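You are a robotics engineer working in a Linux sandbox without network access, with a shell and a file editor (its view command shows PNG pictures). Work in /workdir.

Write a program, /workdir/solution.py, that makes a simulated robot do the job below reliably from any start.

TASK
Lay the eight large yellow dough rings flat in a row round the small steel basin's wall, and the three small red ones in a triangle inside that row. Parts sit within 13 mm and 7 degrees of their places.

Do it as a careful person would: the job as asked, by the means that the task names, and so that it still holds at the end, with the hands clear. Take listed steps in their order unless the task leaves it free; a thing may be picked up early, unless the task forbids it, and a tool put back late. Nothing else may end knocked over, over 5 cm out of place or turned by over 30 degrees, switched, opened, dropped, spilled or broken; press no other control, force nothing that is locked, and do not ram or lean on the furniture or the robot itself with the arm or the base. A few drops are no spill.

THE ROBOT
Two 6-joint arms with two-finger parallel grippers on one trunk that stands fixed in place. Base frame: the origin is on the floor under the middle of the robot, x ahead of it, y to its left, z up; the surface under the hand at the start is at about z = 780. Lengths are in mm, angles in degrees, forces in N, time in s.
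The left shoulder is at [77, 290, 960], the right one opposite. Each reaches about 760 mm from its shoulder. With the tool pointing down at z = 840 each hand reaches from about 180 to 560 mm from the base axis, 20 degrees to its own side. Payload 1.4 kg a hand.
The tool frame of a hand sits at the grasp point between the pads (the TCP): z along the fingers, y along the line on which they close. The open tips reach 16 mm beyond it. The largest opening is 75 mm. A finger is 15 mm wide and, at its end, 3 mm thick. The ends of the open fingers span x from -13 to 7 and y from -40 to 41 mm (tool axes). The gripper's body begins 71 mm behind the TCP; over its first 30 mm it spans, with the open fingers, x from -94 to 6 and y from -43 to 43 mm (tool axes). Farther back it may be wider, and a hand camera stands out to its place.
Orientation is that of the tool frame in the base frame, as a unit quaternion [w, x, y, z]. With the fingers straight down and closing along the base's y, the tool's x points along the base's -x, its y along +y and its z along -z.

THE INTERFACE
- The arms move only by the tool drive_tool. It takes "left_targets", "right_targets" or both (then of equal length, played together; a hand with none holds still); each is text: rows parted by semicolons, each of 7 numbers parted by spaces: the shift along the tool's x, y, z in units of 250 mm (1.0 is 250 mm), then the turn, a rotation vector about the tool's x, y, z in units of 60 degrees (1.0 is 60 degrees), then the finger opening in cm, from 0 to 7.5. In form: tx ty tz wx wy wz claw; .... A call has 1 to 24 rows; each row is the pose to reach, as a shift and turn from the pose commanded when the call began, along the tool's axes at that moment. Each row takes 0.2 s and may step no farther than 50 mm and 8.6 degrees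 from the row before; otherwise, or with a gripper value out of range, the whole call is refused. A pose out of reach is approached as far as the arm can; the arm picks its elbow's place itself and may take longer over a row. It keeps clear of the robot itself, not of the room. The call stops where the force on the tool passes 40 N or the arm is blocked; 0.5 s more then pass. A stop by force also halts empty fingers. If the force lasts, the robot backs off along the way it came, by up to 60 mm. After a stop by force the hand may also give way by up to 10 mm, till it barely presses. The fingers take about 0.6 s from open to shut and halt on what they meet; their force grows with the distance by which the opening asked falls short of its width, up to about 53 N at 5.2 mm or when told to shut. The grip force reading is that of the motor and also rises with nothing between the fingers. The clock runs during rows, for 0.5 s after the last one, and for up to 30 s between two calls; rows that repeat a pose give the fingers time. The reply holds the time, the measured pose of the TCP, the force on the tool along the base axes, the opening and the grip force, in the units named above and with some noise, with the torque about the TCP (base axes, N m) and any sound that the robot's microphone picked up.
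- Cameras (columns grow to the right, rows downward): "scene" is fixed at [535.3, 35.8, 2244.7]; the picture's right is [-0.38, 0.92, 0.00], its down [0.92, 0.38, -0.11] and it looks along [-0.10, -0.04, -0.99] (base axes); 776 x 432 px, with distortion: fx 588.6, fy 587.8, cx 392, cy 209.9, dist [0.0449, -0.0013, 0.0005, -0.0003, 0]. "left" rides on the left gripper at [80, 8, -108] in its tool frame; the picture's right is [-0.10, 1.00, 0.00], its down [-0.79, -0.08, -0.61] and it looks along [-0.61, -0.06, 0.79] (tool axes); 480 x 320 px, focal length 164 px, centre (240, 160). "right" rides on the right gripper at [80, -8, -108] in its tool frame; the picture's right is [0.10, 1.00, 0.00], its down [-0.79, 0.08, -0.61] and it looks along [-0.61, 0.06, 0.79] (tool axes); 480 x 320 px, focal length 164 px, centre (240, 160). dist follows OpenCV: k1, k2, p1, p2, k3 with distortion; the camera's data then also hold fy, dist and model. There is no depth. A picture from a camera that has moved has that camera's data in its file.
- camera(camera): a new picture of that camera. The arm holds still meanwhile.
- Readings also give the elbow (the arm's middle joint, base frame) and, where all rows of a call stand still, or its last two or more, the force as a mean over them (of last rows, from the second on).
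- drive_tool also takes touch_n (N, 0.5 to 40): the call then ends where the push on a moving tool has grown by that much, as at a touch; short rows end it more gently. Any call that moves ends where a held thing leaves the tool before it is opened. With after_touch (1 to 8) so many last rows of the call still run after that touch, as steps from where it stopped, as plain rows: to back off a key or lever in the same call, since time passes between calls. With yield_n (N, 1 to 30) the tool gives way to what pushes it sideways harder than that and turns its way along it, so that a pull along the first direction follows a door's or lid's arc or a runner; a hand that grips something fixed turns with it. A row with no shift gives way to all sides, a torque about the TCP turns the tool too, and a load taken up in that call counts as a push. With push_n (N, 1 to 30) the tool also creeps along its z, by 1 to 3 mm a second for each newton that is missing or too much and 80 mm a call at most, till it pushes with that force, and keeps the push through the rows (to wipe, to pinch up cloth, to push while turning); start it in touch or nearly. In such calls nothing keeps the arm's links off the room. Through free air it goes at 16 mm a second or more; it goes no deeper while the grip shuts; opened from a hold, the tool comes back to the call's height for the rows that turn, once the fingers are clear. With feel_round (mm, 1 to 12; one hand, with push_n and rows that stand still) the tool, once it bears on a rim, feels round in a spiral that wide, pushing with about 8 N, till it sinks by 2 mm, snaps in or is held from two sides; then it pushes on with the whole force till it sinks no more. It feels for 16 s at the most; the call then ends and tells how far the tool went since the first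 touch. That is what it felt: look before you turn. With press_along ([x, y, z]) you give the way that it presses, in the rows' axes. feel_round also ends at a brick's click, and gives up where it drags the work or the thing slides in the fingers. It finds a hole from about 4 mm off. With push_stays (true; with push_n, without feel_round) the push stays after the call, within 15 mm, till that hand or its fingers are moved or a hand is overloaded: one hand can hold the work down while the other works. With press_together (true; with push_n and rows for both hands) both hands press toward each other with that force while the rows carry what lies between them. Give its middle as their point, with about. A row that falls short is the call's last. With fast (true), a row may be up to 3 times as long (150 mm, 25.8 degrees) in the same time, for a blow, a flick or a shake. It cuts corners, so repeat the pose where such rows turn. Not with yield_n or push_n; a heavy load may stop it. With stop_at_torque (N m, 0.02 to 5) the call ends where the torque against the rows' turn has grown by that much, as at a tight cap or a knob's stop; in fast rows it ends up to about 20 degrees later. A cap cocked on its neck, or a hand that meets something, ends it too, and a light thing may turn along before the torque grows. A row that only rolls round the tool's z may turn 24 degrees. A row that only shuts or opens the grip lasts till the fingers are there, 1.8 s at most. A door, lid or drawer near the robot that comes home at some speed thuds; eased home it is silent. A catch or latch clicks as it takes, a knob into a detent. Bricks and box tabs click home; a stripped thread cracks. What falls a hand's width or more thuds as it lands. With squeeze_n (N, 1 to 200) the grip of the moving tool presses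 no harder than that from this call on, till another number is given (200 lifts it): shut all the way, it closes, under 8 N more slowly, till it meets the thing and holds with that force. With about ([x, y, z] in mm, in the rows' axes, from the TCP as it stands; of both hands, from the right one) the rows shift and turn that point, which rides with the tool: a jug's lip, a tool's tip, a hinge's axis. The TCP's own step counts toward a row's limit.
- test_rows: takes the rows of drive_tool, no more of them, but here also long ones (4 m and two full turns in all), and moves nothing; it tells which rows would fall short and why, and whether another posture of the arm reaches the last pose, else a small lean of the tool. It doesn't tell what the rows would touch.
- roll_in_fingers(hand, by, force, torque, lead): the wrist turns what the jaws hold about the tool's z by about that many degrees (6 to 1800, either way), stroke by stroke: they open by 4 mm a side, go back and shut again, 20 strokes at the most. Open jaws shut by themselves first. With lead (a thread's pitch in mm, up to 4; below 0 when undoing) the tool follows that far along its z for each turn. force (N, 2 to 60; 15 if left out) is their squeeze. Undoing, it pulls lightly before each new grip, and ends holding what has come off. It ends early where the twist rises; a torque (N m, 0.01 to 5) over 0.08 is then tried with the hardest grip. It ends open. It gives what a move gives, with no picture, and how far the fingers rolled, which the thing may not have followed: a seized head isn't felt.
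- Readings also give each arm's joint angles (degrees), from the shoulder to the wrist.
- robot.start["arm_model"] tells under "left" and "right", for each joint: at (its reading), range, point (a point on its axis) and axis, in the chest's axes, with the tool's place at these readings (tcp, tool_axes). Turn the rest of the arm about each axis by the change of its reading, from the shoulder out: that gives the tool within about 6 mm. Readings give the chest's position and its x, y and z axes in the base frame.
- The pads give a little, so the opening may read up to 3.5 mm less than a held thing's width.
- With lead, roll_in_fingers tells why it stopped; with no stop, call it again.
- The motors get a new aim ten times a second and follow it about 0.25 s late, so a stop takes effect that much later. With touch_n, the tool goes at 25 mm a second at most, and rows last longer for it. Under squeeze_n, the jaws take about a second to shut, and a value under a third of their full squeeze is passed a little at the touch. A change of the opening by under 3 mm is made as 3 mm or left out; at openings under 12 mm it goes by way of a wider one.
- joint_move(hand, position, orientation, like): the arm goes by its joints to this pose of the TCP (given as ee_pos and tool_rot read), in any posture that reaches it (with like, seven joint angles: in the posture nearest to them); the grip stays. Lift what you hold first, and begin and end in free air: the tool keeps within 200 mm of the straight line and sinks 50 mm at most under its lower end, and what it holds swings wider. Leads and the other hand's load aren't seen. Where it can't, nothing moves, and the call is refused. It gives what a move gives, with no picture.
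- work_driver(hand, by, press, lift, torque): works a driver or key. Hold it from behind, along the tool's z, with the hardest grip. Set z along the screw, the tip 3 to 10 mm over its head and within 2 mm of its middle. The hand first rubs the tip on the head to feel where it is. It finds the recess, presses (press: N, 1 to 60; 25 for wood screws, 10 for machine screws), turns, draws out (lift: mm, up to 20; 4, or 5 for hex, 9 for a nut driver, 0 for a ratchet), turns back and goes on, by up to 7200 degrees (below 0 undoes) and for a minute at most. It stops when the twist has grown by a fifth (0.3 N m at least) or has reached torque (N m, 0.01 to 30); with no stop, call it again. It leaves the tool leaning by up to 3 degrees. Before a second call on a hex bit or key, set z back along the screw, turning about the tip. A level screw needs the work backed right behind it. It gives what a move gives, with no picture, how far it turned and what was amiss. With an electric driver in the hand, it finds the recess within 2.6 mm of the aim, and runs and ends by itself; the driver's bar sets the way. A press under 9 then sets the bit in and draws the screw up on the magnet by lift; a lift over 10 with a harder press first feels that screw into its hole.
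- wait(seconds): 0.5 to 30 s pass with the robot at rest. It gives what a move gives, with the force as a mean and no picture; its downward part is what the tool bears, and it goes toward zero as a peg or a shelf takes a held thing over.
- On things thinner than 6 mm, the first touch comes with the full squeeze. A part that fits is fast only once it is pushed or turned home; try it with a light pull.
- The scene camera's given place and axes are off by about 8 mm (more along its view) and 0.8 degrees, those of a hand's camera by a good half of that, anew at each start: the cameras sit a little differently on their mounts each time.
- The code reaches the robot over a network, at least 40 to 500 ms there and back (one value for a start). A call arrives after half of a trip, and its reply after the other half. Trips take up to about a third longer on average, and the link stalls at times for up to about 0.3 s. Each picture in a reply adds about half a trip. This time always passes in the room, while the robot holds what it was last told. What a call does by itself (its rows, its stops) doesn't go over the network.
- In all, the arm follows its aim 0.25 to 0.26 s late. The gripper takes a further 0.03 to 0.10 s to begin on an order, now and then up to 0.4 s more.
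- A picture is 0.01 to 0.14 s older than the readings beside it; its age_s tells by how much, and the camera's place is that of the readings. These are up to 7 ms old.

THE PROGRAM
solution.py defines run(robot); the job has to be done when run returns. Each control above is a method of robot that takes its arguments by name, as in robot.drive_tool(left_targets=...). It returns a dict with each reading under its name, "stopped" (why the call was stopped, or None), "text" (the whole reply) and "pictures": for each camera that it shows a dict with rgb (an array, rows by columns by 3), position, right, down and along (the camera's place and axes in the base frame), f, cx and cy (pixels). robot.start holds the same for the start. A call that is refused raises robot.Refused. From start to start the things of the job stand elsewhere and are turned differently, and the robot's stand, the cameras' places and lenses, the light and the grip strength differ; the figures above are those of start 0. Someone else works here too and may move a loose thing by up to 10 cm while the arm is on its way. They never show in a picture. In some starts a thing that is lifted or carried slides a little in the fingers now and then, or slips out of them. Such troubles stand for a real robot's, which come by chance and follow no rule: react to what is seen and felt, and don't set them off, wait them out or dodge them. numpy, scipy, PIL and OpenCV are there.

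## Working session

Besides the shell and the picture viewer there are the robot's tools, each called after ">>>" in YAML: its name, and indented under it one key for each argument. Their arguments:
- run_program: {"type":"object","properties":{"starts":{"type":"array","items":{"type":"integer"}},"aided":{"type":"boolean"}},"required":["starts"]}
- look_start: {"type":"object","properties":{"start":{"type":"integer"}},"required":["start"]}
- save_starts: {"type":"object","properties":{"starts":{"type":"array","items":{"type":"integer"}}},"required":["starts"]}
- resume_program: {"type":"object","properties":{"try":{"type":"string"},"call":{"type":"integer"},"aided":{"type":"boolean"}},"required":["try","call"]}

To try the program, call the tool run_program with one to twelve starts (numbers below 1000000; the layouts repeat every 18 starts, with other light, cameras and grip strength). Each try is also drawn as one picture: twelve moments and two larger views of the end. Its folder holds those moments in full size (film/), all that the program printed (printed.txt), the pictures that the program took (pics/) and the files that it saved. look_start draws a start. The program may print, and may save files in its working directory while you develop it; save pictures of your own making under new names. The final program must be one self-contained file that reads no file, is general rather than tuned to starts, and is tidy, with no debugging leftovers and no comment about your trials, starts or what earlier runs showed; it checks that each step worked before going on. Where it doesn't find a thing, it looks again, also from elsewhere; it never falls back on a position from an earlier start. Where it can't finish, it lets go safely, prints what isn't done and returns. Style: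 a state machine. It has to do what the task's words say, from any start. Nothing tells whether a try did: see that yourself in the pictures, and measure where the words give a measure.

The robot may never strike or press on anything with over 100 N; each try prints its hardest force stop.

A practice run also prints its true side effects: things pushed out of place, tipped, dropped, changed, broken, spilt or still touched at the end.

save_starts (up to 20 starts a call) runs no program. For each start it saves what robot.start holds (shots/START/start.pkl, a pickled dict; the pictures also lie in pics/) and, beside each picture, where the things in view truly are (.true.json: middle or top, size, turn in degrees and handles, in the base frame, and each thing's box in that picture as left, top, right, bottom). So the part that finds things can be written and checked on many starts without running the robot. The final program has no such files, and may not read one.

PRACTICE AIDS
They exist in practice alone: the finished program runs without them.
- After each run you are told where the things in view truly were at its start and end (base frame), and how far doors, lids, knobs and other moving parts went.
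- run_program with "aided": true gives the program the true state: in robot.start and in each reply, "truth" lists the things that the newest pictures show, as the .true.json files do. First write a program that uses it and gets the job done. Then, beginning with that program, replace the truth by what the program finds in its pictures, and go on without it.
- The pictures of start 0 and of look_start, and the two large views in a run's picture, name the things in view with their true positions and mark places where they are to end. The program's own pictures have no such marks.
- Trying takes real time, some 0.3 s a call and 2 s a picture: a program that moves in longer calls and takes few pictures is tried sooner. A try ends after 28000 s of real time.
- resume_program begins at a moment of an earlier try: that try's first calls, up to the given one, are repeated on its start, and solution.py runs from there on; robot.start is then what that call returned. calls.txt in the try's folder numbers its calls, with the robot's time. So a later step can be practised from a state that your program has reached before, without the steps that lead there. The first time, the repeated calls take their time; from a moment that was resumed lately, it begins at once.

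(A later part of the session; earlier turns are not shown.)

```bash
cd /workdir/dev && cat p3_plan.py
```

```text
# ---------------------------------------------------------------------------- the table

def opened(mask, size):
    """A mask without its parts that are narrower than so many cells."""
    return ndimage.binary_opening(mask, np.ones((size, size)))


def cells_of(mask):
    return np.argwhere(mask)[:, ::-1].astype(np.int32)


class Table:
    """What a scene picture shows: the basin, the boards, the rings and any other things."""

    def __init__(self, view, basin):
        self.basin = basin                    # the middle of its rim
        self.phase = dict.fromkeys(COUNT, 0.0)            # how the row and the triangle are turned
        grid = self.grid = Grid(*WORKSPACE)
        yellowness, redness, light = (np.nan_to_num(grid.resample(view, image, BOARD_Z))
                                      for image in (view.yellowness, view.redness, view.rgb[..., 1]))
        cloth = (yellowness > view.cloth - 0.13) & (abs(redness) < 0.1)
        redness -= np.median(redness[cloth])
        cloth &= (redness > -0.03) | (light > 0.8 * np.median(light[cloth]))
        top = np.zeros(cloth.shape, np.uint8)
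        cv2.fillConvexPoly(top, cv2.convexHull(cells_of(opened(cloth, 7))), 1)
        covered = (top == 1) & ~cloth & (apart(grid.xy, basin[:2]) > RIM_RADIUS + 10) & (redness < 0.3)

        wood = opened(covered & (redness > 0.04) & (yellowness < view.cloth - 0.1), 4)
        grain = ndimage.gaussian_gradient_magnitude(light, 1) / (light + 1)
        labels, count = ndimage.label(wood)
        boards = np.zeros(wood.shape, np.uint8)
        for label in range(1, count + 1):
            part = labels == label
            box = cv2.minAreaRect(cells_of(part))
            plain = np.median(grain[part]) < 0.032
            if plain and min(box[1]) * grid.CELL > 60 and part.sum() > 0.45 * np.prod(box[1]):
                cv2.fillConvexPoly(boards, np.int32(np.round(16 * cv2.boxPoints(box))), 1, shift=4)
        outside, inside = (ndimage.distance_transform_edt(boards == value) for value in (0, 1))
        self.off_board = ndimage.gaussian_filter((outside - inside) * grid.CELL, 1.5)
        others = opened(covered & (self.off_board > 8), 15) | (light == 0)      # or what is out of sight
        self.others = ndimage.binary_dilation(others, iterations=12)

        self.rings = []
        view.allow_for_glare(basin)
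        for ring in find_rings(view, grid, self.resting, (30, 30, 1.5), 6.0):
            if self.lacks(ring.kind):
                self.rings.append(self.resting(ring.kind, ring.centre))

    def inherit(self, earlier):
        """Take over what was known of the rings that have not moved, or that this picture misses."""
        for old in earlier.rings:
            ring = self.ring_at(old.kind, old.centre, 18)
            if ring:
                ring.tries = max(ring.tries, old.tries)
                if old.examined and apart(ring.centre, old.centre) < 8:
                    ring.centre[2], ring.normal = old.centre[2], old.normal
                    ring.examined, ring.faulty = True, old.faulty
            elif self.lacks(old.kind):
                self.rings.append(old)
        for kind, phase in earlier.phase.items():
            centres = [ring.centre for ring in self.rings if ring.kind == kind and self.holds(ring.centre)]
            self.phase[kind] = max([phase] + [bearing(centre - self.basin) for centre in centres], key=lambda turned:
                                   sum(apart(self.places(kind, turned), c).min() < TOLERANCE for c in centres))

    def take_in(self, seen):
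        """Bring the rings on the boards up to date with those that a hand camera has seen."""
        for ring in seen:
            if self.holds(ring.centre):       # the steel mirrors rings that aren't there
                continue
            known = self.ring_at(ring.kind, ring.centre, 12)
            if known:
                known.centre = at_height(ring.centre, known.centre[2])
            else:
                self.rings.append(self.resting(ring.kind, ring.centre))

    def ring_at(self, kind, point, within):
        return next((ring for ring in self.rings if ring.kind == kind and apart(ring.centre, point) < within), None)

    def lacks(self, kind):
        return sum(ring.kind == kind for ring in self.rings) < COUNT[kind]

    def holds(self, point):
        """Whether a point lies over the basin."""
        return apart(point, self.basin) < RIM_RADIUS

    def resting(self, kind, point):
        """A ring as it would lie at a point: flat, or leaning on a board's edge."""
        point = at_height(point, TABLE_Z + TUBE)
        beyond = self.grid.look_up(self.off_board, point)
        if self.holds(point):
            return Ring(kind, at_height(point, FLOOR_Z + TUBE))
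        if beyond < 0:
            return Ring(kind, at_height(point, BOARD_Z + TUBE))
        if beyond > RADIUS[kind] + 2:
            return Ring(kind, point)
        around = spokes(UP, 12)
        away = unit(self.grid.look_up(self.off_board, point + 8 * around) @ around)
        lean = np.arctan2(BOARD_Z - TABLE_Z, RADIUS[kind] + beyond)
        return Ring(kind, point + UP * RADIUS[kind] * np.sin(lean), UP * np.cos(lean) + away * np.sin(lean))

    def seat(self, ring, normal):
        """Set how a ring leans, and with that how high its middle lies."""
        by_edge = abs(self.grid.look_up(self.off_board, ring.centre)) < ring.width / 2 + 4
        propped = by_edge or self.gaps(ring.kind, ring.centre, ring).min() < 0
        if angle_between(normal, UP) < FLAT[ring.kind] or not propped:
            ring.normal, base = UP, self.height(ring.centre + 8 * spokes(UP, 4)).max()
        else:
            ring.normal, base = normal, self.height(ring.centre + ring.radius * unit(at_height(normal, 0)))
        ring.centre = at_height(ring.centre, base + TUBE + ring.radius * norm(ring.normal[:2]))
        ring.examined = True

    def height(self, points):
        """Of the floor, board or cloth under points."""
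        outside = np.where(self.grid.look_up(self.off_board, points) < 3, BOARD_Z, TABLE_Z)
        return np.where(self.holds(points), FLOOR_Z, outside)

    def wall_distance(self, points):
        """From points to the basin's wall, taken in a section through its middle."""
        foot, top = np.array([FLOOR_RADIUS + RIM_TUBE, FLOOR_Z]), np.array([RIM_RADIUS, RIM_Z])
        offset = np.stack([apart(points, self.basin), points[..., 2]], -1) - foot
        part = np.clip(offset @ (top - foot) / np.sum((top - foot) ** 2), 0, 1)
        return norm(offset - part[..., None] * (top - foot)) - RIM_TUBE

    def places(self, kind, phase=None):
        """Where the rings of a kind belong."""
        angles = (self.phase[kind] if phase is None else phase) + 360 * np.arange(COUNT[kind]) / COUNT[kind]
        return at_height(self.basin, FLOOR_Z + TUBE) + PATTERN[kind] * heading(angles)

    def is_placed(self, ring):
        return not ring.faulty and apart(self.places(ring.kind), ring.centre).min() < TOLERANCE

    def is_doubtful(self, ring):
        """Whether a ring lies in its place, but so close to the wall or another that it may rest on it."""
        wall, *others = self.gaps(ring.kind, ring.centre, ring)
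        return self.is_placed(ring) and not ring.examined and min(wall + 3, *others, 1) < 0.5

    def shows(self, point):
        """Whether the middle of the basin or of a ring is at a point."""
        return any(apart(point, middle) < 6 for middle in [self.basin] + [ring.centre for ring in self.rings])

    def free_places(self, kind):
        """The places that still want a ring, the farthest from the robot first."""
        placed = [ring for ring in self.rings if ring.kind == kind and self.is_placed(ring)]
        free = [place for place in self.places(kind) if all(apart(place, ring.centre) > TOLERANCE for ring in placed)]
        return sorted(free, key=lambda place: -norm(place[:2]))

    def gaps(self, kind, points, but=None):
        """For a ring at each point: its gap to the basin's wall (first) and to each other ring."""
        outer = RADIUS[kind] + TUBE
        wall = np.where(self.holds(points), FLOOR_RADIUS - outer - apart(points, self.basin), 50.0)
        return np.array([wall] + [apart(points, ring.centre) - outer - ring.radius - TUBE
                                  for ring in self.rings if ring is not but])

    def roomiest(self, kind, place, but=None):
        """The point near a place that leaves a ring room all round, and its least gap."""
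        steps = np.arange(-6, 6.1, 0.5)
        shifts = corners((steps, steps, [0]))
        shifts = shifts[norm(shifts) <= 6]
        gaps = self.gaps(kind, place + shifts, but)
        best = np.argmin(excess(1 - gaps[0], 1) + excess(3 - gaps[1:], 1).sum(0) + excess(norm(shifts), 2))
        return place + shifts[best], gaps[:, best].min()

    def lets_slide(self, shift):
        """Whether the basin can slide by a shift without meeting anything."""
        rim = self.basin + (RIM_RADIUS + RIM_TUBE) * spokes(UP, 72)
        swept = rim[(rim - self.basin) @ shift > 0] + np.multiply.outer(np.linspace(0.1, 1, 10), shift)[:, None]
        swept = swept[apart(swept, self.basin) > RIM_RADIUS + 6]
        return not (np.any(self.grid.look_up(self.off_board, swept) < 0) or self.grid.look_up(self.others, swept).any()
                    or any(np.any(apart(swept, ring.centre) < ring.width / 2 + 3) for ring in self.rings))

    def spare_spots(self, kind, but=None):
        """Points on the bare boards and in the basin where a ring can be laid aside."""
        cells = self.grid.xy[::12, ::12][self.off_board[::12, ::12] < -RADIUS[kind] - 8]
        spots = [at_height(cell, BOARD_Z + TUBE) for cell in cells]
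        spots += [at_height(self.basin, FLOOR_Z + TUBE) + shift
                  for shift in np.vstack([np.zeros(3), 30 * spokes(UP, 6), 60 * spokes(UP, 12)])]
        return [spot for spot in spots if self.gaps(kind, spot, but).min() > 8]


# ---------------------------------------------------------------------------- planning

REACH = 612.0                                 # from an arm's base; beyond it the hand leans too far to see well
DETOUR_COST = 6.0                             # of laying a ring down on the way
CLOSING, SLANT, _ = corners((np.arange(0, 360, 6), np.arange(-45, 46, 5), [0])).T
POSTURES = about(2, CLOSING) @ about(1, SLANT) @ DOWNWARD     # all with the fingertips level


@dataclass
class Grips:
    """Ways for a hand to hold a ring across its width; each field has one entry for each way."""
    rotation: np.ndarray
    position: np.ndarray
    normal: np.ndarray                        # the ring's normal in the tool frame
    cost: np.ndarray

    def __getitem__(self, index):
        return Grips(*(values[index] for values in vars(self).values()))

    def best(self, count):
        order = np.argsort(self.cost)[:count]
        return self[order[np.isfinite(self.cost[order])]]


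def approach_opening(table, ring):
    return ring.width + (8 if table.holds(ring.centre) else 16)


def find_grips(arm, table, ring, picking, but, pinch_x=PINCH_X):
    """The ways to take a ring where it lies, or to lay one there; but is the ring that moves."""
    rotation = turn(unit(np.cross(UP, ring.normal)) * np.radians(ring.tilt)) @ POSTURES
    opening = approach_opening(table, ring) if picking else GRIP[ring.kind] + 3

    # The fingers go as far past the middle of the strand as the surface under them lets them.
    ends = np.vstack([fingertips(opening), fingertips(GRIP[ring.kind])]) - (pinch_x, 0, TIP_Z)
    ends = ring.centre + ends @ rotation.swapaxes(1, 2)
    surface = np.maximum(table.height(ends), ring.centre[2] - TUBE if ring.tilt < 10 else TABLE_Z)
    depth = np.minimum((ends[..., 2] - surface).min(1) / np.maximum(-rotation[:, 2, 2], 0.1), 6.0)
    position = ring.centre - rotation[:, :, 0] * pinch_x - rotation[:, :, 2] * (TIP_Z - depth)[:, None]

    normal = ring.normal @ rotation
    cost = excess(angle_between(-rotation[:, :, 2], UP), 30)
    if picking:
        cost += excess(abs(SLANT), 35) + excess(4 - depth, 2)
        cost += excess(angle_between(normal, unit(arm.mount - FINGERTIP)) - 45, 14)
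    cost[depth < (0.5 if picking else -3)] = np.inf
    above = position + (TRAVEL_Z + TUBE - ring.centre[2]) * UP
    cost += np.maximum(arm.strain(position, rotation), arm.strain(above, rotation))
    grips = Grips(rotation, position, normal, cost).best(600)

    hand = np.vstack([finger(opening, -1).reshape(-1, 3), finger(opening, 1).reshape(-1, 3),
                      corners(BODY), corners(CAMERA), corners(WRIST)])
    points = grips.position[:, None] + hand @ grips.rotation.swapaxes(1, 2)
    tips, upper = points[:, hand[:, 2] > -10], points[:, hand[:, 2] < -10]
    clear = (upper[..., 2] - table.height(upper)).min(1)
    if apart(ring.centre, table.basin) < RIM_RADIUS + 150:
        clear = np.minimum(clear, table.wall_distance(points).min(1))
    for other in table.rings:
        if other is not but and apart(other.centre, ring.centre) < 100:
            clear = np.minimum(clear, other.distance(tips).min(1))
    over_others = table.grid.look_up(table.others, points[:, ::4]).sum(1)
    grips.cost += np.where(clear > 0, excess(7 - clear, 2.5), np.inf) + np.sqrt(4 * over_others)
    return grips.best(300)


def pair_up(picks, drops):
    """The cheapest pick for any of the drops, and that cost; a ring keeps its slant in the fingers."""
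    if not len(picks.cost) or not len(drops.cost):
        return None, np.inf
    slant = np.degrees(np.arccos(np.clip(picks.normal @ drops.normal.T, -1, 1)))
    cost = picks.cost[:, None] + drops.cost + np.where(slant < 42, excess(slant, 12), np.inf)
    best = np.argmin(cost.min(1))
    return picks[best], cost[best].min()


@dataclass
class Transfer:
    """A ring's way to a place."""
    arm: Arm
    ring: Ring
    place: np.ndarray
    grip: Grips
    cost: float


def cheapest(transfers):
    best = min(transfers, key=lambda transfer: transfer.cost, default=None)
    return best if best and np.isfinite(best.cost) else None


def plan_transfer(arms, table, rings, place):
    """The best transfer of one of these rings to a place, or to a spot on the way there; or None.

    With place None, the ring is only to be laid aside.
    """
    kind, moved = rings[0].kind, rings[0] if len(rings) == 1 else None
    picks = {(arm, ring): find_grips(arm, table, ring, True, ring) for arm in arms for ring in rings}

    def grips_at(point, picking):
        return {arm: find_grips(arm, table, Ring(kind, point), picking, moved) for arm in arms}

    def transfers_to(point, drops, extra):
        for (arm, ring), ways in picks.items():
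            grip, cost = pair_up(ways, drops[arm])
            yield Transfer(arm, ring, point, grip, cost + extra + 2 * ring.tries * (moved is None))

    options = []
    if place is not None:
        drops = grips_at(place, False)
        options = list(transfers_to(place, drops, 0.0))
        if cheapest(options) and cheapest(options).cost < DETOUR_COST + 1:
            return cheapest(options)
    spots = [spot for spot in table.spare_spots(kind, moved) if all(apart(spot, r.centre) > 20 for r in rings)]
    spots = [spot for spot in spots if place is not None or not table.holds(spot)]
    shared = sorted(spots, key=lambda spot: max(apart(spot, arm.kinematics.base) for arm in arms))[:6]
    for spot in shared + sorted(spots, key=lambda spot: apart(spot, rings[0].centre))[:3]:
        onward = 0.0
        if place is not None:
            onward = min(pair_up(ways, drops[arm])[1] for arm, ways in grips_at(spot, True).items())
        options += transfers_to(spot, grips_at(spot, False), onward + DETOUR_COST)
    return cheapest(options)


def plan_drop(arm, table, place):
    """The tool's axes for laying the held ring flat at a place, or None."""
    drops = find_grips(arm, table, Ring(arm.held.kind, place), False, None, arm.held.centre[0])
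    drops.cost += excess(angle_between(drops.normal, arm.held.normal), 12)
    return next(iter(drops.best(1).rotation), None)


def farthest(arms, points):
    """How far the remotest of some points is from the nearer arm."""
    return np.min([apart(points, arm.kinematics.base + arm.shift) for arm in arms], 0).max(-1)


def plan_pull(arms, table):
    """The shift that best brings the basin's far places within easy reach, or None."""
    shifts = (np.arange(20, 151, 10)[:, None, None] * heading(np.arange(110, 251, 5))).reshape(-1, 3)
    places = table.places("yellow")
    reach = farthest(arms, places + shifts[:, None])
    order = np.argsort(excess(reach - REACH + 45, 20) + norm(shifts) / 50)
    gains = shifts[order][reach[order] < farthest(arms, places) - 15]
    return next(filter(table.lets_slide, gains), None)


def plan_slide(arms, table, shift):
    """An arm, the tool's axes and the TCP's stroke that slide the basin by the near side of its wall."""
    way, pulling = unit(shift), shift[0] < 0
    clear, touching = (82.0, 104.0) if pulling else (-154.0, -130.0)
    stroke = at_height(table.basin, RIM_Z + 3) + np.outer([clear, touching + norm(shift)], way)
    slants = np.arange(10, 36, 5)
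    rotations = about(2, bearing(-way if pulling else way)) @ about(1, -slants) @ DOWNWARD
    costs = np.array([excess(abs(slants - 18), 10) + sum(arm.strain(point, rotations) for point in (*stroke, *stroke + 40 * UP))
                      for arm in arms])
    side, slant = np.unravel_index(np.argmin(costs), costs.shape)
    return (arms[side], rotations[slant], stroke) if np.isfinite(costs.min()) else None


def viewpoint(arm, table, point, roll, distance=270.0):
    """A pose from which the hand camera sees a point just beyond the fingers, or None."""
    pitch, yaw, turned = corners((np.arange(-40, 21, 5), np.arange(-30, 31, 10), roll + np.arange(-60, 61, 20))).T
    rotation = posture(bearing(point - arm.kinematics.base), pitch, yaw, turned)
    sight = arm.mount + distance * arm.mount_axes @ unit(np.array([0, -0.27, 1]))
    position = point - rotation @ sight
    slant = angle_between(rotation @ (arm.mount - sight), UP)
    cost = arm.strain(position, rotation) + excess(slant, 20) + excess(abs(turned - roll), 25) + excess(abs(yaw), 25)
    lowest = position[:, 2] + (rotation[:, 2] @ fingertips(75.0).T).min(1)
    cost[(lowest < TRAVEL_Z) | (apart(position, arm.kinematics.base) < 200)] = np.inf
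    if table:
        hand = position[:, None] + np.vstack([corners(BODY), corners(CAMERA)]) @ rotation.swapaxes(1, 2)
        cost += table.grid.look_up(table.others, hand).sum(1)
    best = np.argmin(cost)
    return (position[best], rotation[best]) if np.isfinite(cost[best]) else None
```

```bash
cd /workdir/dev && cat p4_job.py; cat p5_dbg.py
```

```text
# ---------------------------------------------------------------------------- the job

State = Enum("State", "SURVEY CALIBRATE SEARCH DECIDE SLIDE APPROACH GRASP CARRY LAY INSPECT RECOVER FINISH DONE")
MOST_VISITS = {State.SURVEY: 90, State.CALIBRATE: 5, State.CARRY: 80, State.RECOVER: 20}
MOST_TRIES = 8                                # for each ring
MOST_SLIDES = 6                               # of the basin
STAGES = (26.0, 13.0)                         # on its way down, the hand stops to look at these heights
RELEASE = 4.0                                 # the fingers open so much wider than a ring


def match(seen, known):
    """Pair the things that a hand camera shows with known ones, allowing for a common shift."""
    pairs = [(a, b) for a in seen for b in known if a.kind == b.kind and apart(a.centre, b.centre) < 90]
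    if not pairs:
        return []
    shifts = np.array([b.centre - a.centre for a, b in pairs])
    agree = apart(shifts[:, None], shifts) < 15
    best = np.argmax(agree.sum(1) - norm(shifts) / 40)
    return [pair for pair, fits in zip(pairs, agree[best]) if fits]


class Job:
    """The state machine: each state is a method that returns the next state."""

    def __init__(self, robot):
        self.robot = robot
        self.arms = []
        self.arms += [Arm(robot, side, self.arms) for side in ("left", "right")]
        self.table = None
        self.transfer = None                  # the one under way
        self.rotation = self.target = None    # how and where its ring is to be set down
        self.tried_places = []
        self.searched = set()
        self.stroke = None                    # how the basin is to be slid
        self.slides = 0
        self.basin_home = None                # where the basin stood before it was drawn nearer
        self.firmer = 0.0                     # by so much the fingers close farther once rings have slipped
        self.calibrated = False

    def run(self):
        state, visits = State.SURVEY, Counter()
        while state is not State.DONE:
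            visits[state] += 1
            if visits[state] > MOST_VISITS.get(state, np.inf):
                state = State.FINISH
            dbg("==", state.name)  #DBG
            try:
                state = getattr(self, state.name.lower())()
            except (Stopped, self.robot.Refused) as reason:
                print(f"{state.name.lower()} was cut short: {reason}")
                state = State.RECOVER

    # Finding things

    def survey(self):
        """With both arms out of the way, see what lies where."""
        for arm in self.arms:
            arm.park()
            arm.refit()
        for _ in range(3):
            view = View(self.robot.camera(camera="scene")["pictures"]["scene"])
            rim = find_basin(view, Grid(*WORKSPACE), (30, 30, 1.5))
            if rim:
                break
        else:
            rim = next(filter(None, (find_basin(*picture, (30, 30, 5)) for picture in self.sweep())), None)
        if not rim:
            print("The basin is nowhere to be seen.")
            self.table = None
            return State.FINISH
        table = Table(view, at_height(rim.centre, RIM_Z))
        if self.table:
            table.inherit(self.table)
        self.table = table
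        dbg_table(table)  #DBG
        if not self.calibrated:               # it holds only if none of its landmarks was moved meanwhile
            self.calibrated = all(arm.landmarks and all(table.shows(place) for *_, place in arm.landmarks)
                                  for arm in self.arms)
        return State.DECIDE if self.calibrated else State.CALIBRATE

    def sweep(self):
        """Hand camera pictures of all the table within reach, each with a grid for its middle."""
        for arm in self.arms:
            inward = -np.sign(arm.kinematics.base[1])
            for azimuth, radius in ((35, 380), (30, 560), (0, 540), (0, 350), (-25, 380)):
                point = at_height(arm.kinematics.base + radius * heading(inward * azimuth), TABLE_Z)
                pose = viewpoint(arm, self.table, point, 0.0)
                if pose:
                    arm.travel(*pose)
                    yield arm.look(), Grid(point - 200, point + 200)
            arm.park()

    def search(self):
        """Look with the hand cameras for rings that the scene camera doesn't show."""
        table = self.table
        for view, grid in self.sweep():
            for ring in find_rings(view, grid, table.resting, (30, 30, 8), 30.0):
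                near = any(other.kind == ring.kind and apart(other.centre, ring.centre) < 15 for other in table.rings)
                if table.lacks(ring.kind) and not near:
                    table.seat(ring, ring.normal)
                    table.rings.append(replace(ring, sightings=[]))
            if not any(map(table.lacks, COUNT)):
                break
        return State.SURVEY

    def calibrate(self):
        """Learn how each arm's readings and camera sit in the scene camera's frame."""
        table = self.table
        for arm in self.arms:
            arm.forget()
            own = [ring.centre for ring in table.rings if ring.centre[1] * arm.kinematics.base[1] > 0]
            middle = np.mean(own, 0) if own else at_height(arm.kinematics.base + (380, 0, 0), BOARD_Z)
            between = (middle + table.basin) / 2
            aims = (table.basin, 0), (middle, -60), (middle, 60), (between, 0), (between, -50), (between, 50)
            for count, (point, roll) in enumerate(aims):
                pose = viewpoint(arm, table, point, roll)
                if not pose or (count >= 4 and arm.knows_fingertips()):
                    continue
                if arm.opening < 75.0:
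                    arm.open(75.0)
                arm.travel(*pose)
                view = arm.look()
                if not arm.knows_fingertips():
                    arm.sight_fingertips(view)
                    arm.fit_mount()
                self.take_bearings(arm, view, point)
            arm.park()
        return State.SURVEY

    def take_bearings(self, arm, view, point, least=1):
        """Refit an arm's frame to all that its view shows round a point; tells whether that was enough."""
        table, grid = self.table, Grid(point - 230, point + 230)
        seen = [*find_rings(view, grid, table.resting, (30, 30, 30), 15.0), find_basin(view, grid, (30, 30, 30))]
        pairs = match(list(filter(None, seen)), table.rings + [Ring("steel", table.basin)])
        if len(pairs) >= least:
            for thing, known in pairs:
                arm.note(view, thing, known.centre)
            arm.refit()
        dbg(arm.side, "seen", len(seen) - 1, "rim", seen[-1] and seen[-1].centre, "pairs", len(pairs), "tips", [len(r) for r in arm.tip_rays.values()], "mount", arm.mount - arm.given_mount, "offsets", arm.offsets, arm.shift)  #DBG
        return len(pairs) >= least

    def look(self, arm):
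        """A hand camera's picture, and the basin's rim if it is seen near its known place."""
        view, basin = arm.look(), self.table.basin
        rim = apart(view.position, basin) < 260 and locate_basin(view, basin, 10.0, (6, 6, 3))
        if not rim or apart(rim.centre, basin) > 18:
            return view, None
        view.allow_for_glare(rim.centre)
        return view, rim

    # Choosing

    def decide(self):
        """Choose the next transfer: the yellow row first, and rings astray in the basin before others."""
        table = self.table
        if any(map(table.is_doubtful, table.rings)):
            return State.INSPECT
        for kind in COUNT:
            places = table.free_places(kind)
            if places and farthest(self.arms, np.array(places)) > REACH and self.may_slide(plan_pull(self.arms, table)):
                return State.SLIDE
            loose = [ring for ring in table.rings
                     if ring.kind == kind and not table.is_placed(ring) and ring.tries < MOST_TRIES]
            strays = [ring for ring in loose if table.holds(ring.centre)]
            outside = [ring for ring in loose if ring not in strays]
            choices = [([ring], place) for ring in strays for place in places + [None]]
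            choices += [(outside, place) for place in places if outside]
            for rings, place in choices:
                if place is None or table.roomiest(kind, place, rings[0])[1] > -3:
                    self.transfer = plan_transfer(self.arms, table, rings, place)
                    if self.transfer:
                        dbg_transfer(self.transfer, place)  #DBG
                        return State.APPROACH
            if places and table.lacks(kind) and kind not in self.searched:
                self.searched.add(kind)
                return State.SEARCH
            if places and loose and self.make_room(kind, places[0]):
                return State.DECIDE
        if self.basin_home is not None and apart(table.basin, self.basin_home) > 25:
            back = self.basin_home - table.basin
            if self.may_slide(next(filter(table.lets_slide, np.outer([1.0, 0.85, 0.7], back)), None)):
                return State.SLIDE
        return State.FINISH

    def may_slide(self, shift):
        """Plan the stroke for a shift of the basin; tells whether there is one."""
        self.stroke = shift is not None and self.slides < MOST_SLIDES and plan_slide(self.arms, self.table, shift)
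        dbg("  slide", shift, self.stroke and self.stroke[0].side)  #DBG
        return bool(self.stroke)

    def make_room(self, kind, place):
        """Mark the placed ring that crowds a place most for laying anew; tells whether there is one."""
        gaps = self.table.gaps(kind, place)[1:]
        crowding = [(gap, ring) for gap, ring in zip(gaps, self.table.rings)
                    if gap < 0 and self.table.is_placed(ring) and ring.tries < MOST_TRIES]
        if crowding:
            ring = min(crowding, key=lambda entry: entry[0])[1]
            ring.faulty = ring.examined = True
        return bool(crowding)

    def slide(self):
        """With open fingers, draw the basin nearer by the inside of its wall or push it back by the outside."""
        arm, rotation, (start, end) = self.stroke
        self.slides += 1
        if self.basin_home is None:
            self.basin_home = self.table.basin
        arm.open(60.0)
        arm.hover(start, rotation)
        view, rim = self.look(arm)
        dbg("  rim", rim and rim.centre - self.table.basin)  #DBG
        if rim:
            arm.anchor(view, rim, self.table.basin)
            arm.hover(start, rotation)
            arm.lower(start, rotation)
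            arm.follow([arm.solve(point, rotation) for point in (end, end + 10 * unit(start - end))], 6.0)
            arm.rise()
        return State.SURVEY

    # Picking up

    def approach(self):
        """Hover over the ring and see how it lies; plan anew where that is not as was thought."""
        arm, ring = self.transfer.arm, self.transfer.ring
        ring.tries += 1
        arm.open(approach_opening(self.table, ring))
        for attempt in range(4):
            grip, normal, height = self.transfer.grip, ring.normal, ring.centre[2]
            arm.hover(grip.position, grip.rotation)
            view, _ = self.look(arm)
            seen = locate_ring(view, ring, 15.0, (10, 10, 5))
            dbg_seen("hover", arm, ring, seen)  #DBG
            if not seen:
                if attempt == 0 and self.take_bearings(arm, view, ring.centre, 2):
                    continue
                self.table.rings.remove(ring)
                break
            self.table.seat(ring, seen.normal)
            arm.note(view, seen, ring.centre)
            arm.anchor(view, seen, ring.centre)
            ring.sightings = [(view, ring.centre)] + seen.sightings[1:]
            if angle_between(normal, ring.normal) < 6 and abs(height - ring.centre[2]) < 2:
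                return State.GRASP
            place = self.transfer.place
            self.transfer = plan_transfer([arm], self.table, [ring], place)
            if not self.transfer:             # a pose that no hand could take is more likely seen amiss
                ring.examined = plan_transfer(self.arms, self.table, [ring], place) is not None
                break
            dbg_transfer(self.transfer, None)  #DBG
        return State.SURVEY

    def grasp(self):
        """Lower the fingers on both sides of the ring, close them lightly and lift it."""
        arm, ring, grip = self.transfer.arm, self.transfer.ring, self.transfer.grip
        if self.straddle():
            arm.take(ring.in_tool(grip.position, grip.rotation), GRIP[ring.kind] - self.firmer)
            self.table.rings.remove(ring)
            self.tried_places = []
            arm.refit()
            arm.rise()
            if arm.check_held(self.look(arm)[0]):
                return State.CARRY
            self.table.rings.append(replace(ring, examined=False))
            self.firmer = min(self.firmer + 0.4, 1.2)
            arm.lower(grip.position + STAGES[-1] * upward(grip.rotation), grip.rotation)      # in case it is held after all
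        arm.let_go(approach_opening(self.table, ring))
        return State.SURVEY

    def straddle(self):
        """Bring the open fingers down by sight; tells whether the ring now lies between them."""
        arm, ring, grip = self.transfer.arm, self.transfer.ring, self.transfer.grip
        sighted = False
        for height in STAGES:
            arm.lower(grip.position + height * upward(grip.rotation), grip.rotation)
            view, _ = self.look(arm)
            seen = locate_ring(view, ring, 7.5, (5, 5, 3), 8.0)
            dbg_seen("low %d miss %s" % (height, (arm.pose()[0] - grip.position - height * upward(grip.rotation)) @ grip.rotation), arm, ring, seen)  #DBG
            if seen:
                arm.anchor(view, seen, ring.centre)
                sighted = True
        if not sighted:
            return False
        flat = ring.tilt < 10
        touched = arm.touch_down(grip.position, grip.rotation, 4.0 if flat else 1.0)
        dbg("  down", (arm.pose()[0] - grip.position) @ grip.rotation, touched, "bend %.0f" % arm.kinematics.margins(arm.joints)[ELBOW])  #DBG
        if arm.pose()[0][2] > grip.position[2] + 7:       # a finger stands on something
            return False
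        if flat and touched:
            arm.note_touch(ring.centre[2] - TUBE)
        return True

    # Setting down

    def carry(self):
        """Bring the ring over its place."""
        arm, place = self.transfer.arm, self.transfer.place
        self.rotation = plan_drop(arm, self.table, place)
        if self.rotation is not None:
            dbg_drop(arm, self.table, place, self.rotation)  #DBG
            arm.hover(arm.over(place, self.rotation, 0), self.rotation)
            if self.line_up():
                return State.LAY
        return self.divert()

    def line_up(self):
        """Look at the place and its neighbours, and choose the very point; tells whether all is well."""
        arm, place, table = self.transfer.arm, self.transfer.place, self.table
        view, rim = self.look(arm)
        if not arm.check_held(view):
            raise Stopped("the ring is no longer in the fingers")
        if table.holds(place):
            dbg("  rim", rim and rim.centre - table.basin)  #DBG
            if not rim:
                return False
            arm.note(view, rim, table.basin)
            arm.anchor(view, rim, table.basin)
        seen = find_rings(view, Grid(place - 100, place + 100), table.resting, (6, 6, 1.5), 5.0)
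        dbg_neighbours(table, seen)  #DBG
        table.take_in(seen)
        self.target, gap = table.roomiest(arm.held.kind, place)
        dbg("  target", self.target - place, "gap %.1f" % gap)  #DBG
        return gap > -4

    def divert(self):
        """The place can't be used: head for a spare spot on a board instead."""
        transfer, table = self.transfer, self.table
        self.tried_places.append(transfer.place)
        spots = [spot for spot in table.spare_spots(transfer.ring.kind) if not table.holds(spot)
                 and all(apart(spot, tried) > 30 for tried in self.tried_places)]
        if not spots:
            self.put_back()
            return State.SURVEY
        transfer.place = min(spots, key=lambda spot: apart(spot, transfer.ring.centre))
        transfer.arm.refit()
        return State.CARRY

    def lay(self):
        """Lower the ring by sight, set it down and let go."""
        arm, rotation = self.transfer.arm, self.rotation
        for height in STAGES:
            arm.lower(arm.over(self.target, rotation, height), rotation)
            dbg("  low %d miss" % height, arm.pose()[0] - arm.over(self.target, rotation, height))  #DBG
            if not self.line_up():
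                arm.rise()
                return self.divert()
        touched = arm.touch_down(arm.over(self.target, rotation, 0), rotation, 3.0)
        dbg("  laid", arm.pose()[0] - arm.over(self.target, rotation, 0), touched, "bend %.0f" % arm.kinematics.margins(arm.joints)[ELBOW])  #DBG
        self.table.rings.append(Ring(arm.held.kind, self.target, tries=self.transfer.ring.tries))
        arm.let_go(arm.held.width + RELEASE)
        dbg_laid(self)  #DBG
        return State.SURVEY

    def put_back(self):
        """Set the held ring down where it was taken from."""
        arm, grip = self.transfer.arm, self.transfer.grip
        arm.refit()
        arm.hover(grip.position, grip.rotation)
        arm.touch_down(grip.position, grip.rotation, 0.0)
        arm.let_go(arm.held.width + RELEASE)

    # Checking

    def inspect(self):
        """See from several sides whether the rings that lie close to something lie flat."""
        table = self.table
        rings = list(filter(table.is_doubtful, table.rings))
        middle = np.mean([ring.centre for ring in rings], 0)
        arm = min(self.arms, key=lambda arm: apart(arm.kinematics.base, middle))
        views = []
        for pose in filter(None, (viewpoint(arm, table, middle, roll, 235.0) for roll in (-70, 0, 70))):
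            arm.travel(*pose)
            view, rim = self.look(arm)
            if rim:
                arm.anchor(view, rim, table.basin)
                views.append(view)
        for ring in rings:
            ring.examined = True
            seen = list(filter(None, (locate_ring(view, ring, 7.5, (5, 5, 3), 5.0) for view in views)))
            if len(seen) > 1:
                normal = fit_outline(ring.kind, [one.sightings[0] for one in seen], UP, (5, 5, 3), 20.0)[1]
                dbg_inspect(table, ring, seen, normal)  #DBG
                if angle_between(normal, UP) > 6:
                    ring.faulty = True
                    table.seat(ring, normal)
        return State.SURVEY

    def recover(self):
        """After a stop: get clear, and go on with the ring if it is still in the fingers."""
        for arm in self.arms:
            if arm.held and arm.check_held(self.look(arm)[0]):
                arm.rise()
                return self.divert()
            if not arm.parked:
                arm.let_go(arm.held.width + RELEASE if arm.held else arm.opening)
        return State.SURVEY

    def finish(self):
        """Leave the hands empty and clear, and say what is not done."""
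        for arm in self.arms:
            try:
                if arm.held:
                    self.put_back()
                arm.park()
            except (Stopped, self.robot.Refused) as reason:
                print(f"The {arm.side} hand could not be brought clear: {reason}")
        missing = {kind: len(self.table.free_places(kind)) if self.table else count for kind, count in COUNT.items()}
        for kind, count in missing.items():
            if count:
                print(f"Not done: {count} of the {COUNT[kind]} {kind} rings are not flat in their places.")
        if not any(missing.values()):
            print("All rings lie in their places.")
        return State.DONE


def run(robot):
    Job(robot).run()


# ---- development wrapper
import pickle, time, traceback
np.set_printoptions(precision=1, suppress=True, linewidth=200)
LIMIT = 1700
_L = {"log": [], "truth": {}, "clock": 0.0, "f": None, "t0": time.time()}

def dbg(*a):
    if _L["f"] is None: _L["f"] = open("dbg.txt", "w")
    if a and a[0] == "==": a = a + ("t=%.0f call=%d" % (_L["clock"], len(_L["log"])),)
    print(*a, file=_L["f"], flush=True)

def _true(kind, point):
    """True ring nearest to a table-frame point; returns it with its centre in the table frame."""
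    off = _L.get("off")
    c = [x for x in _L["truth"].get("last", []) if "dough ring" in x["name"] and kind in x["name"]]
    if off is None or not c: return None
    x = min(c, key=lambda x: apart(off(np.array(x["centre"])), point))
    return off(np.array(x["centre"])), x["tilt"]

def dbg_table(t):
    T = _L["truth"].get("last", [])
    s = ""
    b = [x for x in T if "small steel basin" in x["name"]]
    if b:
        b = np.array(b[0]["centre"]); d = at_height(t.basin - b, 0)
        B = np.array([x["centre"] for x in T if "dough ring" in x["name"]]); A = np.array([r.centre for r in t.rings])
        if "off" not in _L:
            D = apart(A[:, None], B + d); j = D.argmin(1); ok = D.min(1) < 25
            za, zb = A[ok, 0] + 1j * A[ok, 1], B[j[ok], 0] + 1j * B[j[ok], 1]
            k = np.linalg.lstsq(np.c_[zb, np.ones(len(zb))], za, rcond=None)[0]
            _L["off"] = lambda p: np.array([(k[0] * (p[0] + 1j * p[1]) + k[1]).real, (k[0] * (p[0] + 1j * p[1]) + k[1]).imag, p[2]])
            dbg("  scene scale %.4f turn %.2f" % (abs(k[0]), np.angle(k[0], deg=True)))
        s = "basin err %s TRUE " % (t.basin - _L["off"](b))[:2] + " ".join("r%.1f/a%.0f/z%.1f/t%.0f" % (apart(c, b), bearing(c - b), c[2], x["tilt"]) for x in T if "dough ring" in x["name"] for c in [np.array(x["centre"])] if apart(c, b) < 119)
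    if _L.get("laid") and "off" in _L:
        kind, target, R, b0 = _L.pop("laid"); x = _true(kind, target)
        if x: dbg("  LAYERR", kind, "basin" if apart(target, b0) < 119 else "board", (x[0] - target) @ R, "tilt %.0f" % x[1], "basin moved %.1f" % apart(b0, t.basin))
    dbg("  table", t.basin[:2], len(t.rings), "placed", sum(map(t.is_placed, t.rings)), "phase", {k: round(float(v)) for k, v in t.phase.items()}, s)
    dbg("   in basin", " ".join("r%.1f/a%.0f%s" % (apart(r.centre, t.basin), bearing(r.centre - t.basin), "F" * r.faulty) for r in t.rings if t.holds(r.centre)))

def dbg_transfer(t, place):
    a = t.arm; j = a.solve(t.grip.position, t.grip.rotation); w = (a.kinematics.gearing @ j + a.kinematics.zero)[3:]
    dbg("  transfer", a.side, t.ring.kind, t.ring.centre, "tilt %.0f" % t.ring.tilt, "->", t.place, "" if place is None or place is t.place else "RELAY", "cost %.1f" % t.cost, "slant %.0f" % np.degrees(np.arcsin(t.grip.normal[0])), "wrist", w, "tries", t.ring.tries)

def dbg_drop(arm, t, place, R):
    j = arm.solve(arm.over(place, R, 0), R); w = (arm.kinematics.gearing @ j + arm.kinematics.zero)[3:]
    dbg("  drop wrist", w, "closing vs radial %.0f" % ((bearing(R[:, 1]) - bearing(place - t.basin) + 90) % 180 - 90), "back vs inward %.0f" % angle_between(unit(at_height(R[:, 0], 0)), unit(at_height(place - t.basin, 0))), "ring tilt %.0f" % arm.held.carried(np.zeros(3), R).tilt, "clear wall %.1f rings %.1f" % _clear(arm, t, place, R))

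def _clear(arm, t, place, R):
    p = arm.over(place, R, 0); pts = p + np.vstack([finger(GRIP[arm.held.kind], s).reshape(-1, 3) for s in (-1, 1)]) @ R.T
    return t.wall_distance(pts).min(), min([r.distance(pts).min() for r in t.rings] + [99])

def dbg_seen(tag, arm, ring, seen):
    x = _true(ring.kind, ring.centre)
    dbg(" ", tag, "NONE" if seen is None else "d %s tilt %.0f dir %.0f q %.2f" % (seen.centre - ring.centre, seen.tilt, bearing(seen.normal), seen.quality), "guess tilt %.0f dir %.0f" % (ring.tilt, bearing(ring.normal)), "" if x is None else "true d %s tilt %.0f" % (x[0] - ring.centre, x[1]))

def dbg_held(arm, g, seen):
    p, R = arm.pose(); h = seen.in_tool(p, R) if seen else None
    x = _true(g.kind, g.carried(p, R).centre)
    dbg("  held", g.centre, np.degrees(np.arcsin(g.normal[:2])), "->", "NONE" if h is None else "d %s %s q %.2f" % (h.centre - g.centre, np.degrees(np.arcsin(h.normal[:2]) - np.arcsin(g.normal[:2])), seen.quality), "sq %.1f w %.1f" % (arm.squeeze, arm.width), "exp tilt %.0f" % g.carried(p, R).tilt, "" if x is None else "true d %s tilt %.0f" % ((x[0] - p) @ R - g.centre, x[1]))

def dbg_neighbours(t, seen):
    out = []
    for r in seen:
        x = _true(r.kind, r.centre); k = t.ring_at(r.kind, r.centre, 12)
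        out.append("%s%s q%.1f" % ("NEW" if k is None else "", r.centre - (x[0] if x else k.centre if k else 0), r.quality))
    if out: dbg("  near", *out)

def dbg_inspect(t, ring, seen, normal):
    x = _true(ring.kind, ring.centre)
    dbg("  inspect", ring.kind, "n", len(seen), "tilt %.1f" % angle_between(normal, UP), "single", np.array([s.tilt for s in seen]), "q", np.array([s.quality * 10 for s in seen]), "gaps", np.sort(t.gaps(ring.kind, ring.centre, ring))[:2], "" if x is None else "true tilt %.1f" % x[1])

def dbg_laid(job):
    _L["laid"] = (job.transfer.ring.kind, job.target.copy(), job.rotation, job.table.basin.copy())

class _Spy:
    def __init__(self, robot):
        self._r, self.start, self.Refused = robot, robot.start, robot.Refused
    def __getattr__(self, name):
        def call(**kw):
            r = getattr(self._r, name)(**kw)
            _L["clock"] = r.get("clock", _L["clock"])
            if r.get("truth"):
                T = r["truth"]; _L["truth"]["last"] = T.get("things", T) if isinstance(T, dict) else T
            _L["log"].append((name, kw, r))
            if _L["clock"] > LIMIT: raise KeyError("dev limit")
            if r.get("stopped"): dbg("  STOPPED", name, r["stopped"][:90])
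            return r
        return call

def run(robot):
    try:
        _L["job"] = Job(_Spy(robot)); _L["job"].run()
    except Exception:
        dbg(traceback.format_exc()); print(traceback.format_exc()[-300:])
    finally:
        print("clock %.0f calls %d real %.0f" % (_L["clock"], len(_L["log"]), time.time() - _L["t0"]))
        pickle.dump((robot.start, _L["log"]), open("log.pkl", "wb"))
```

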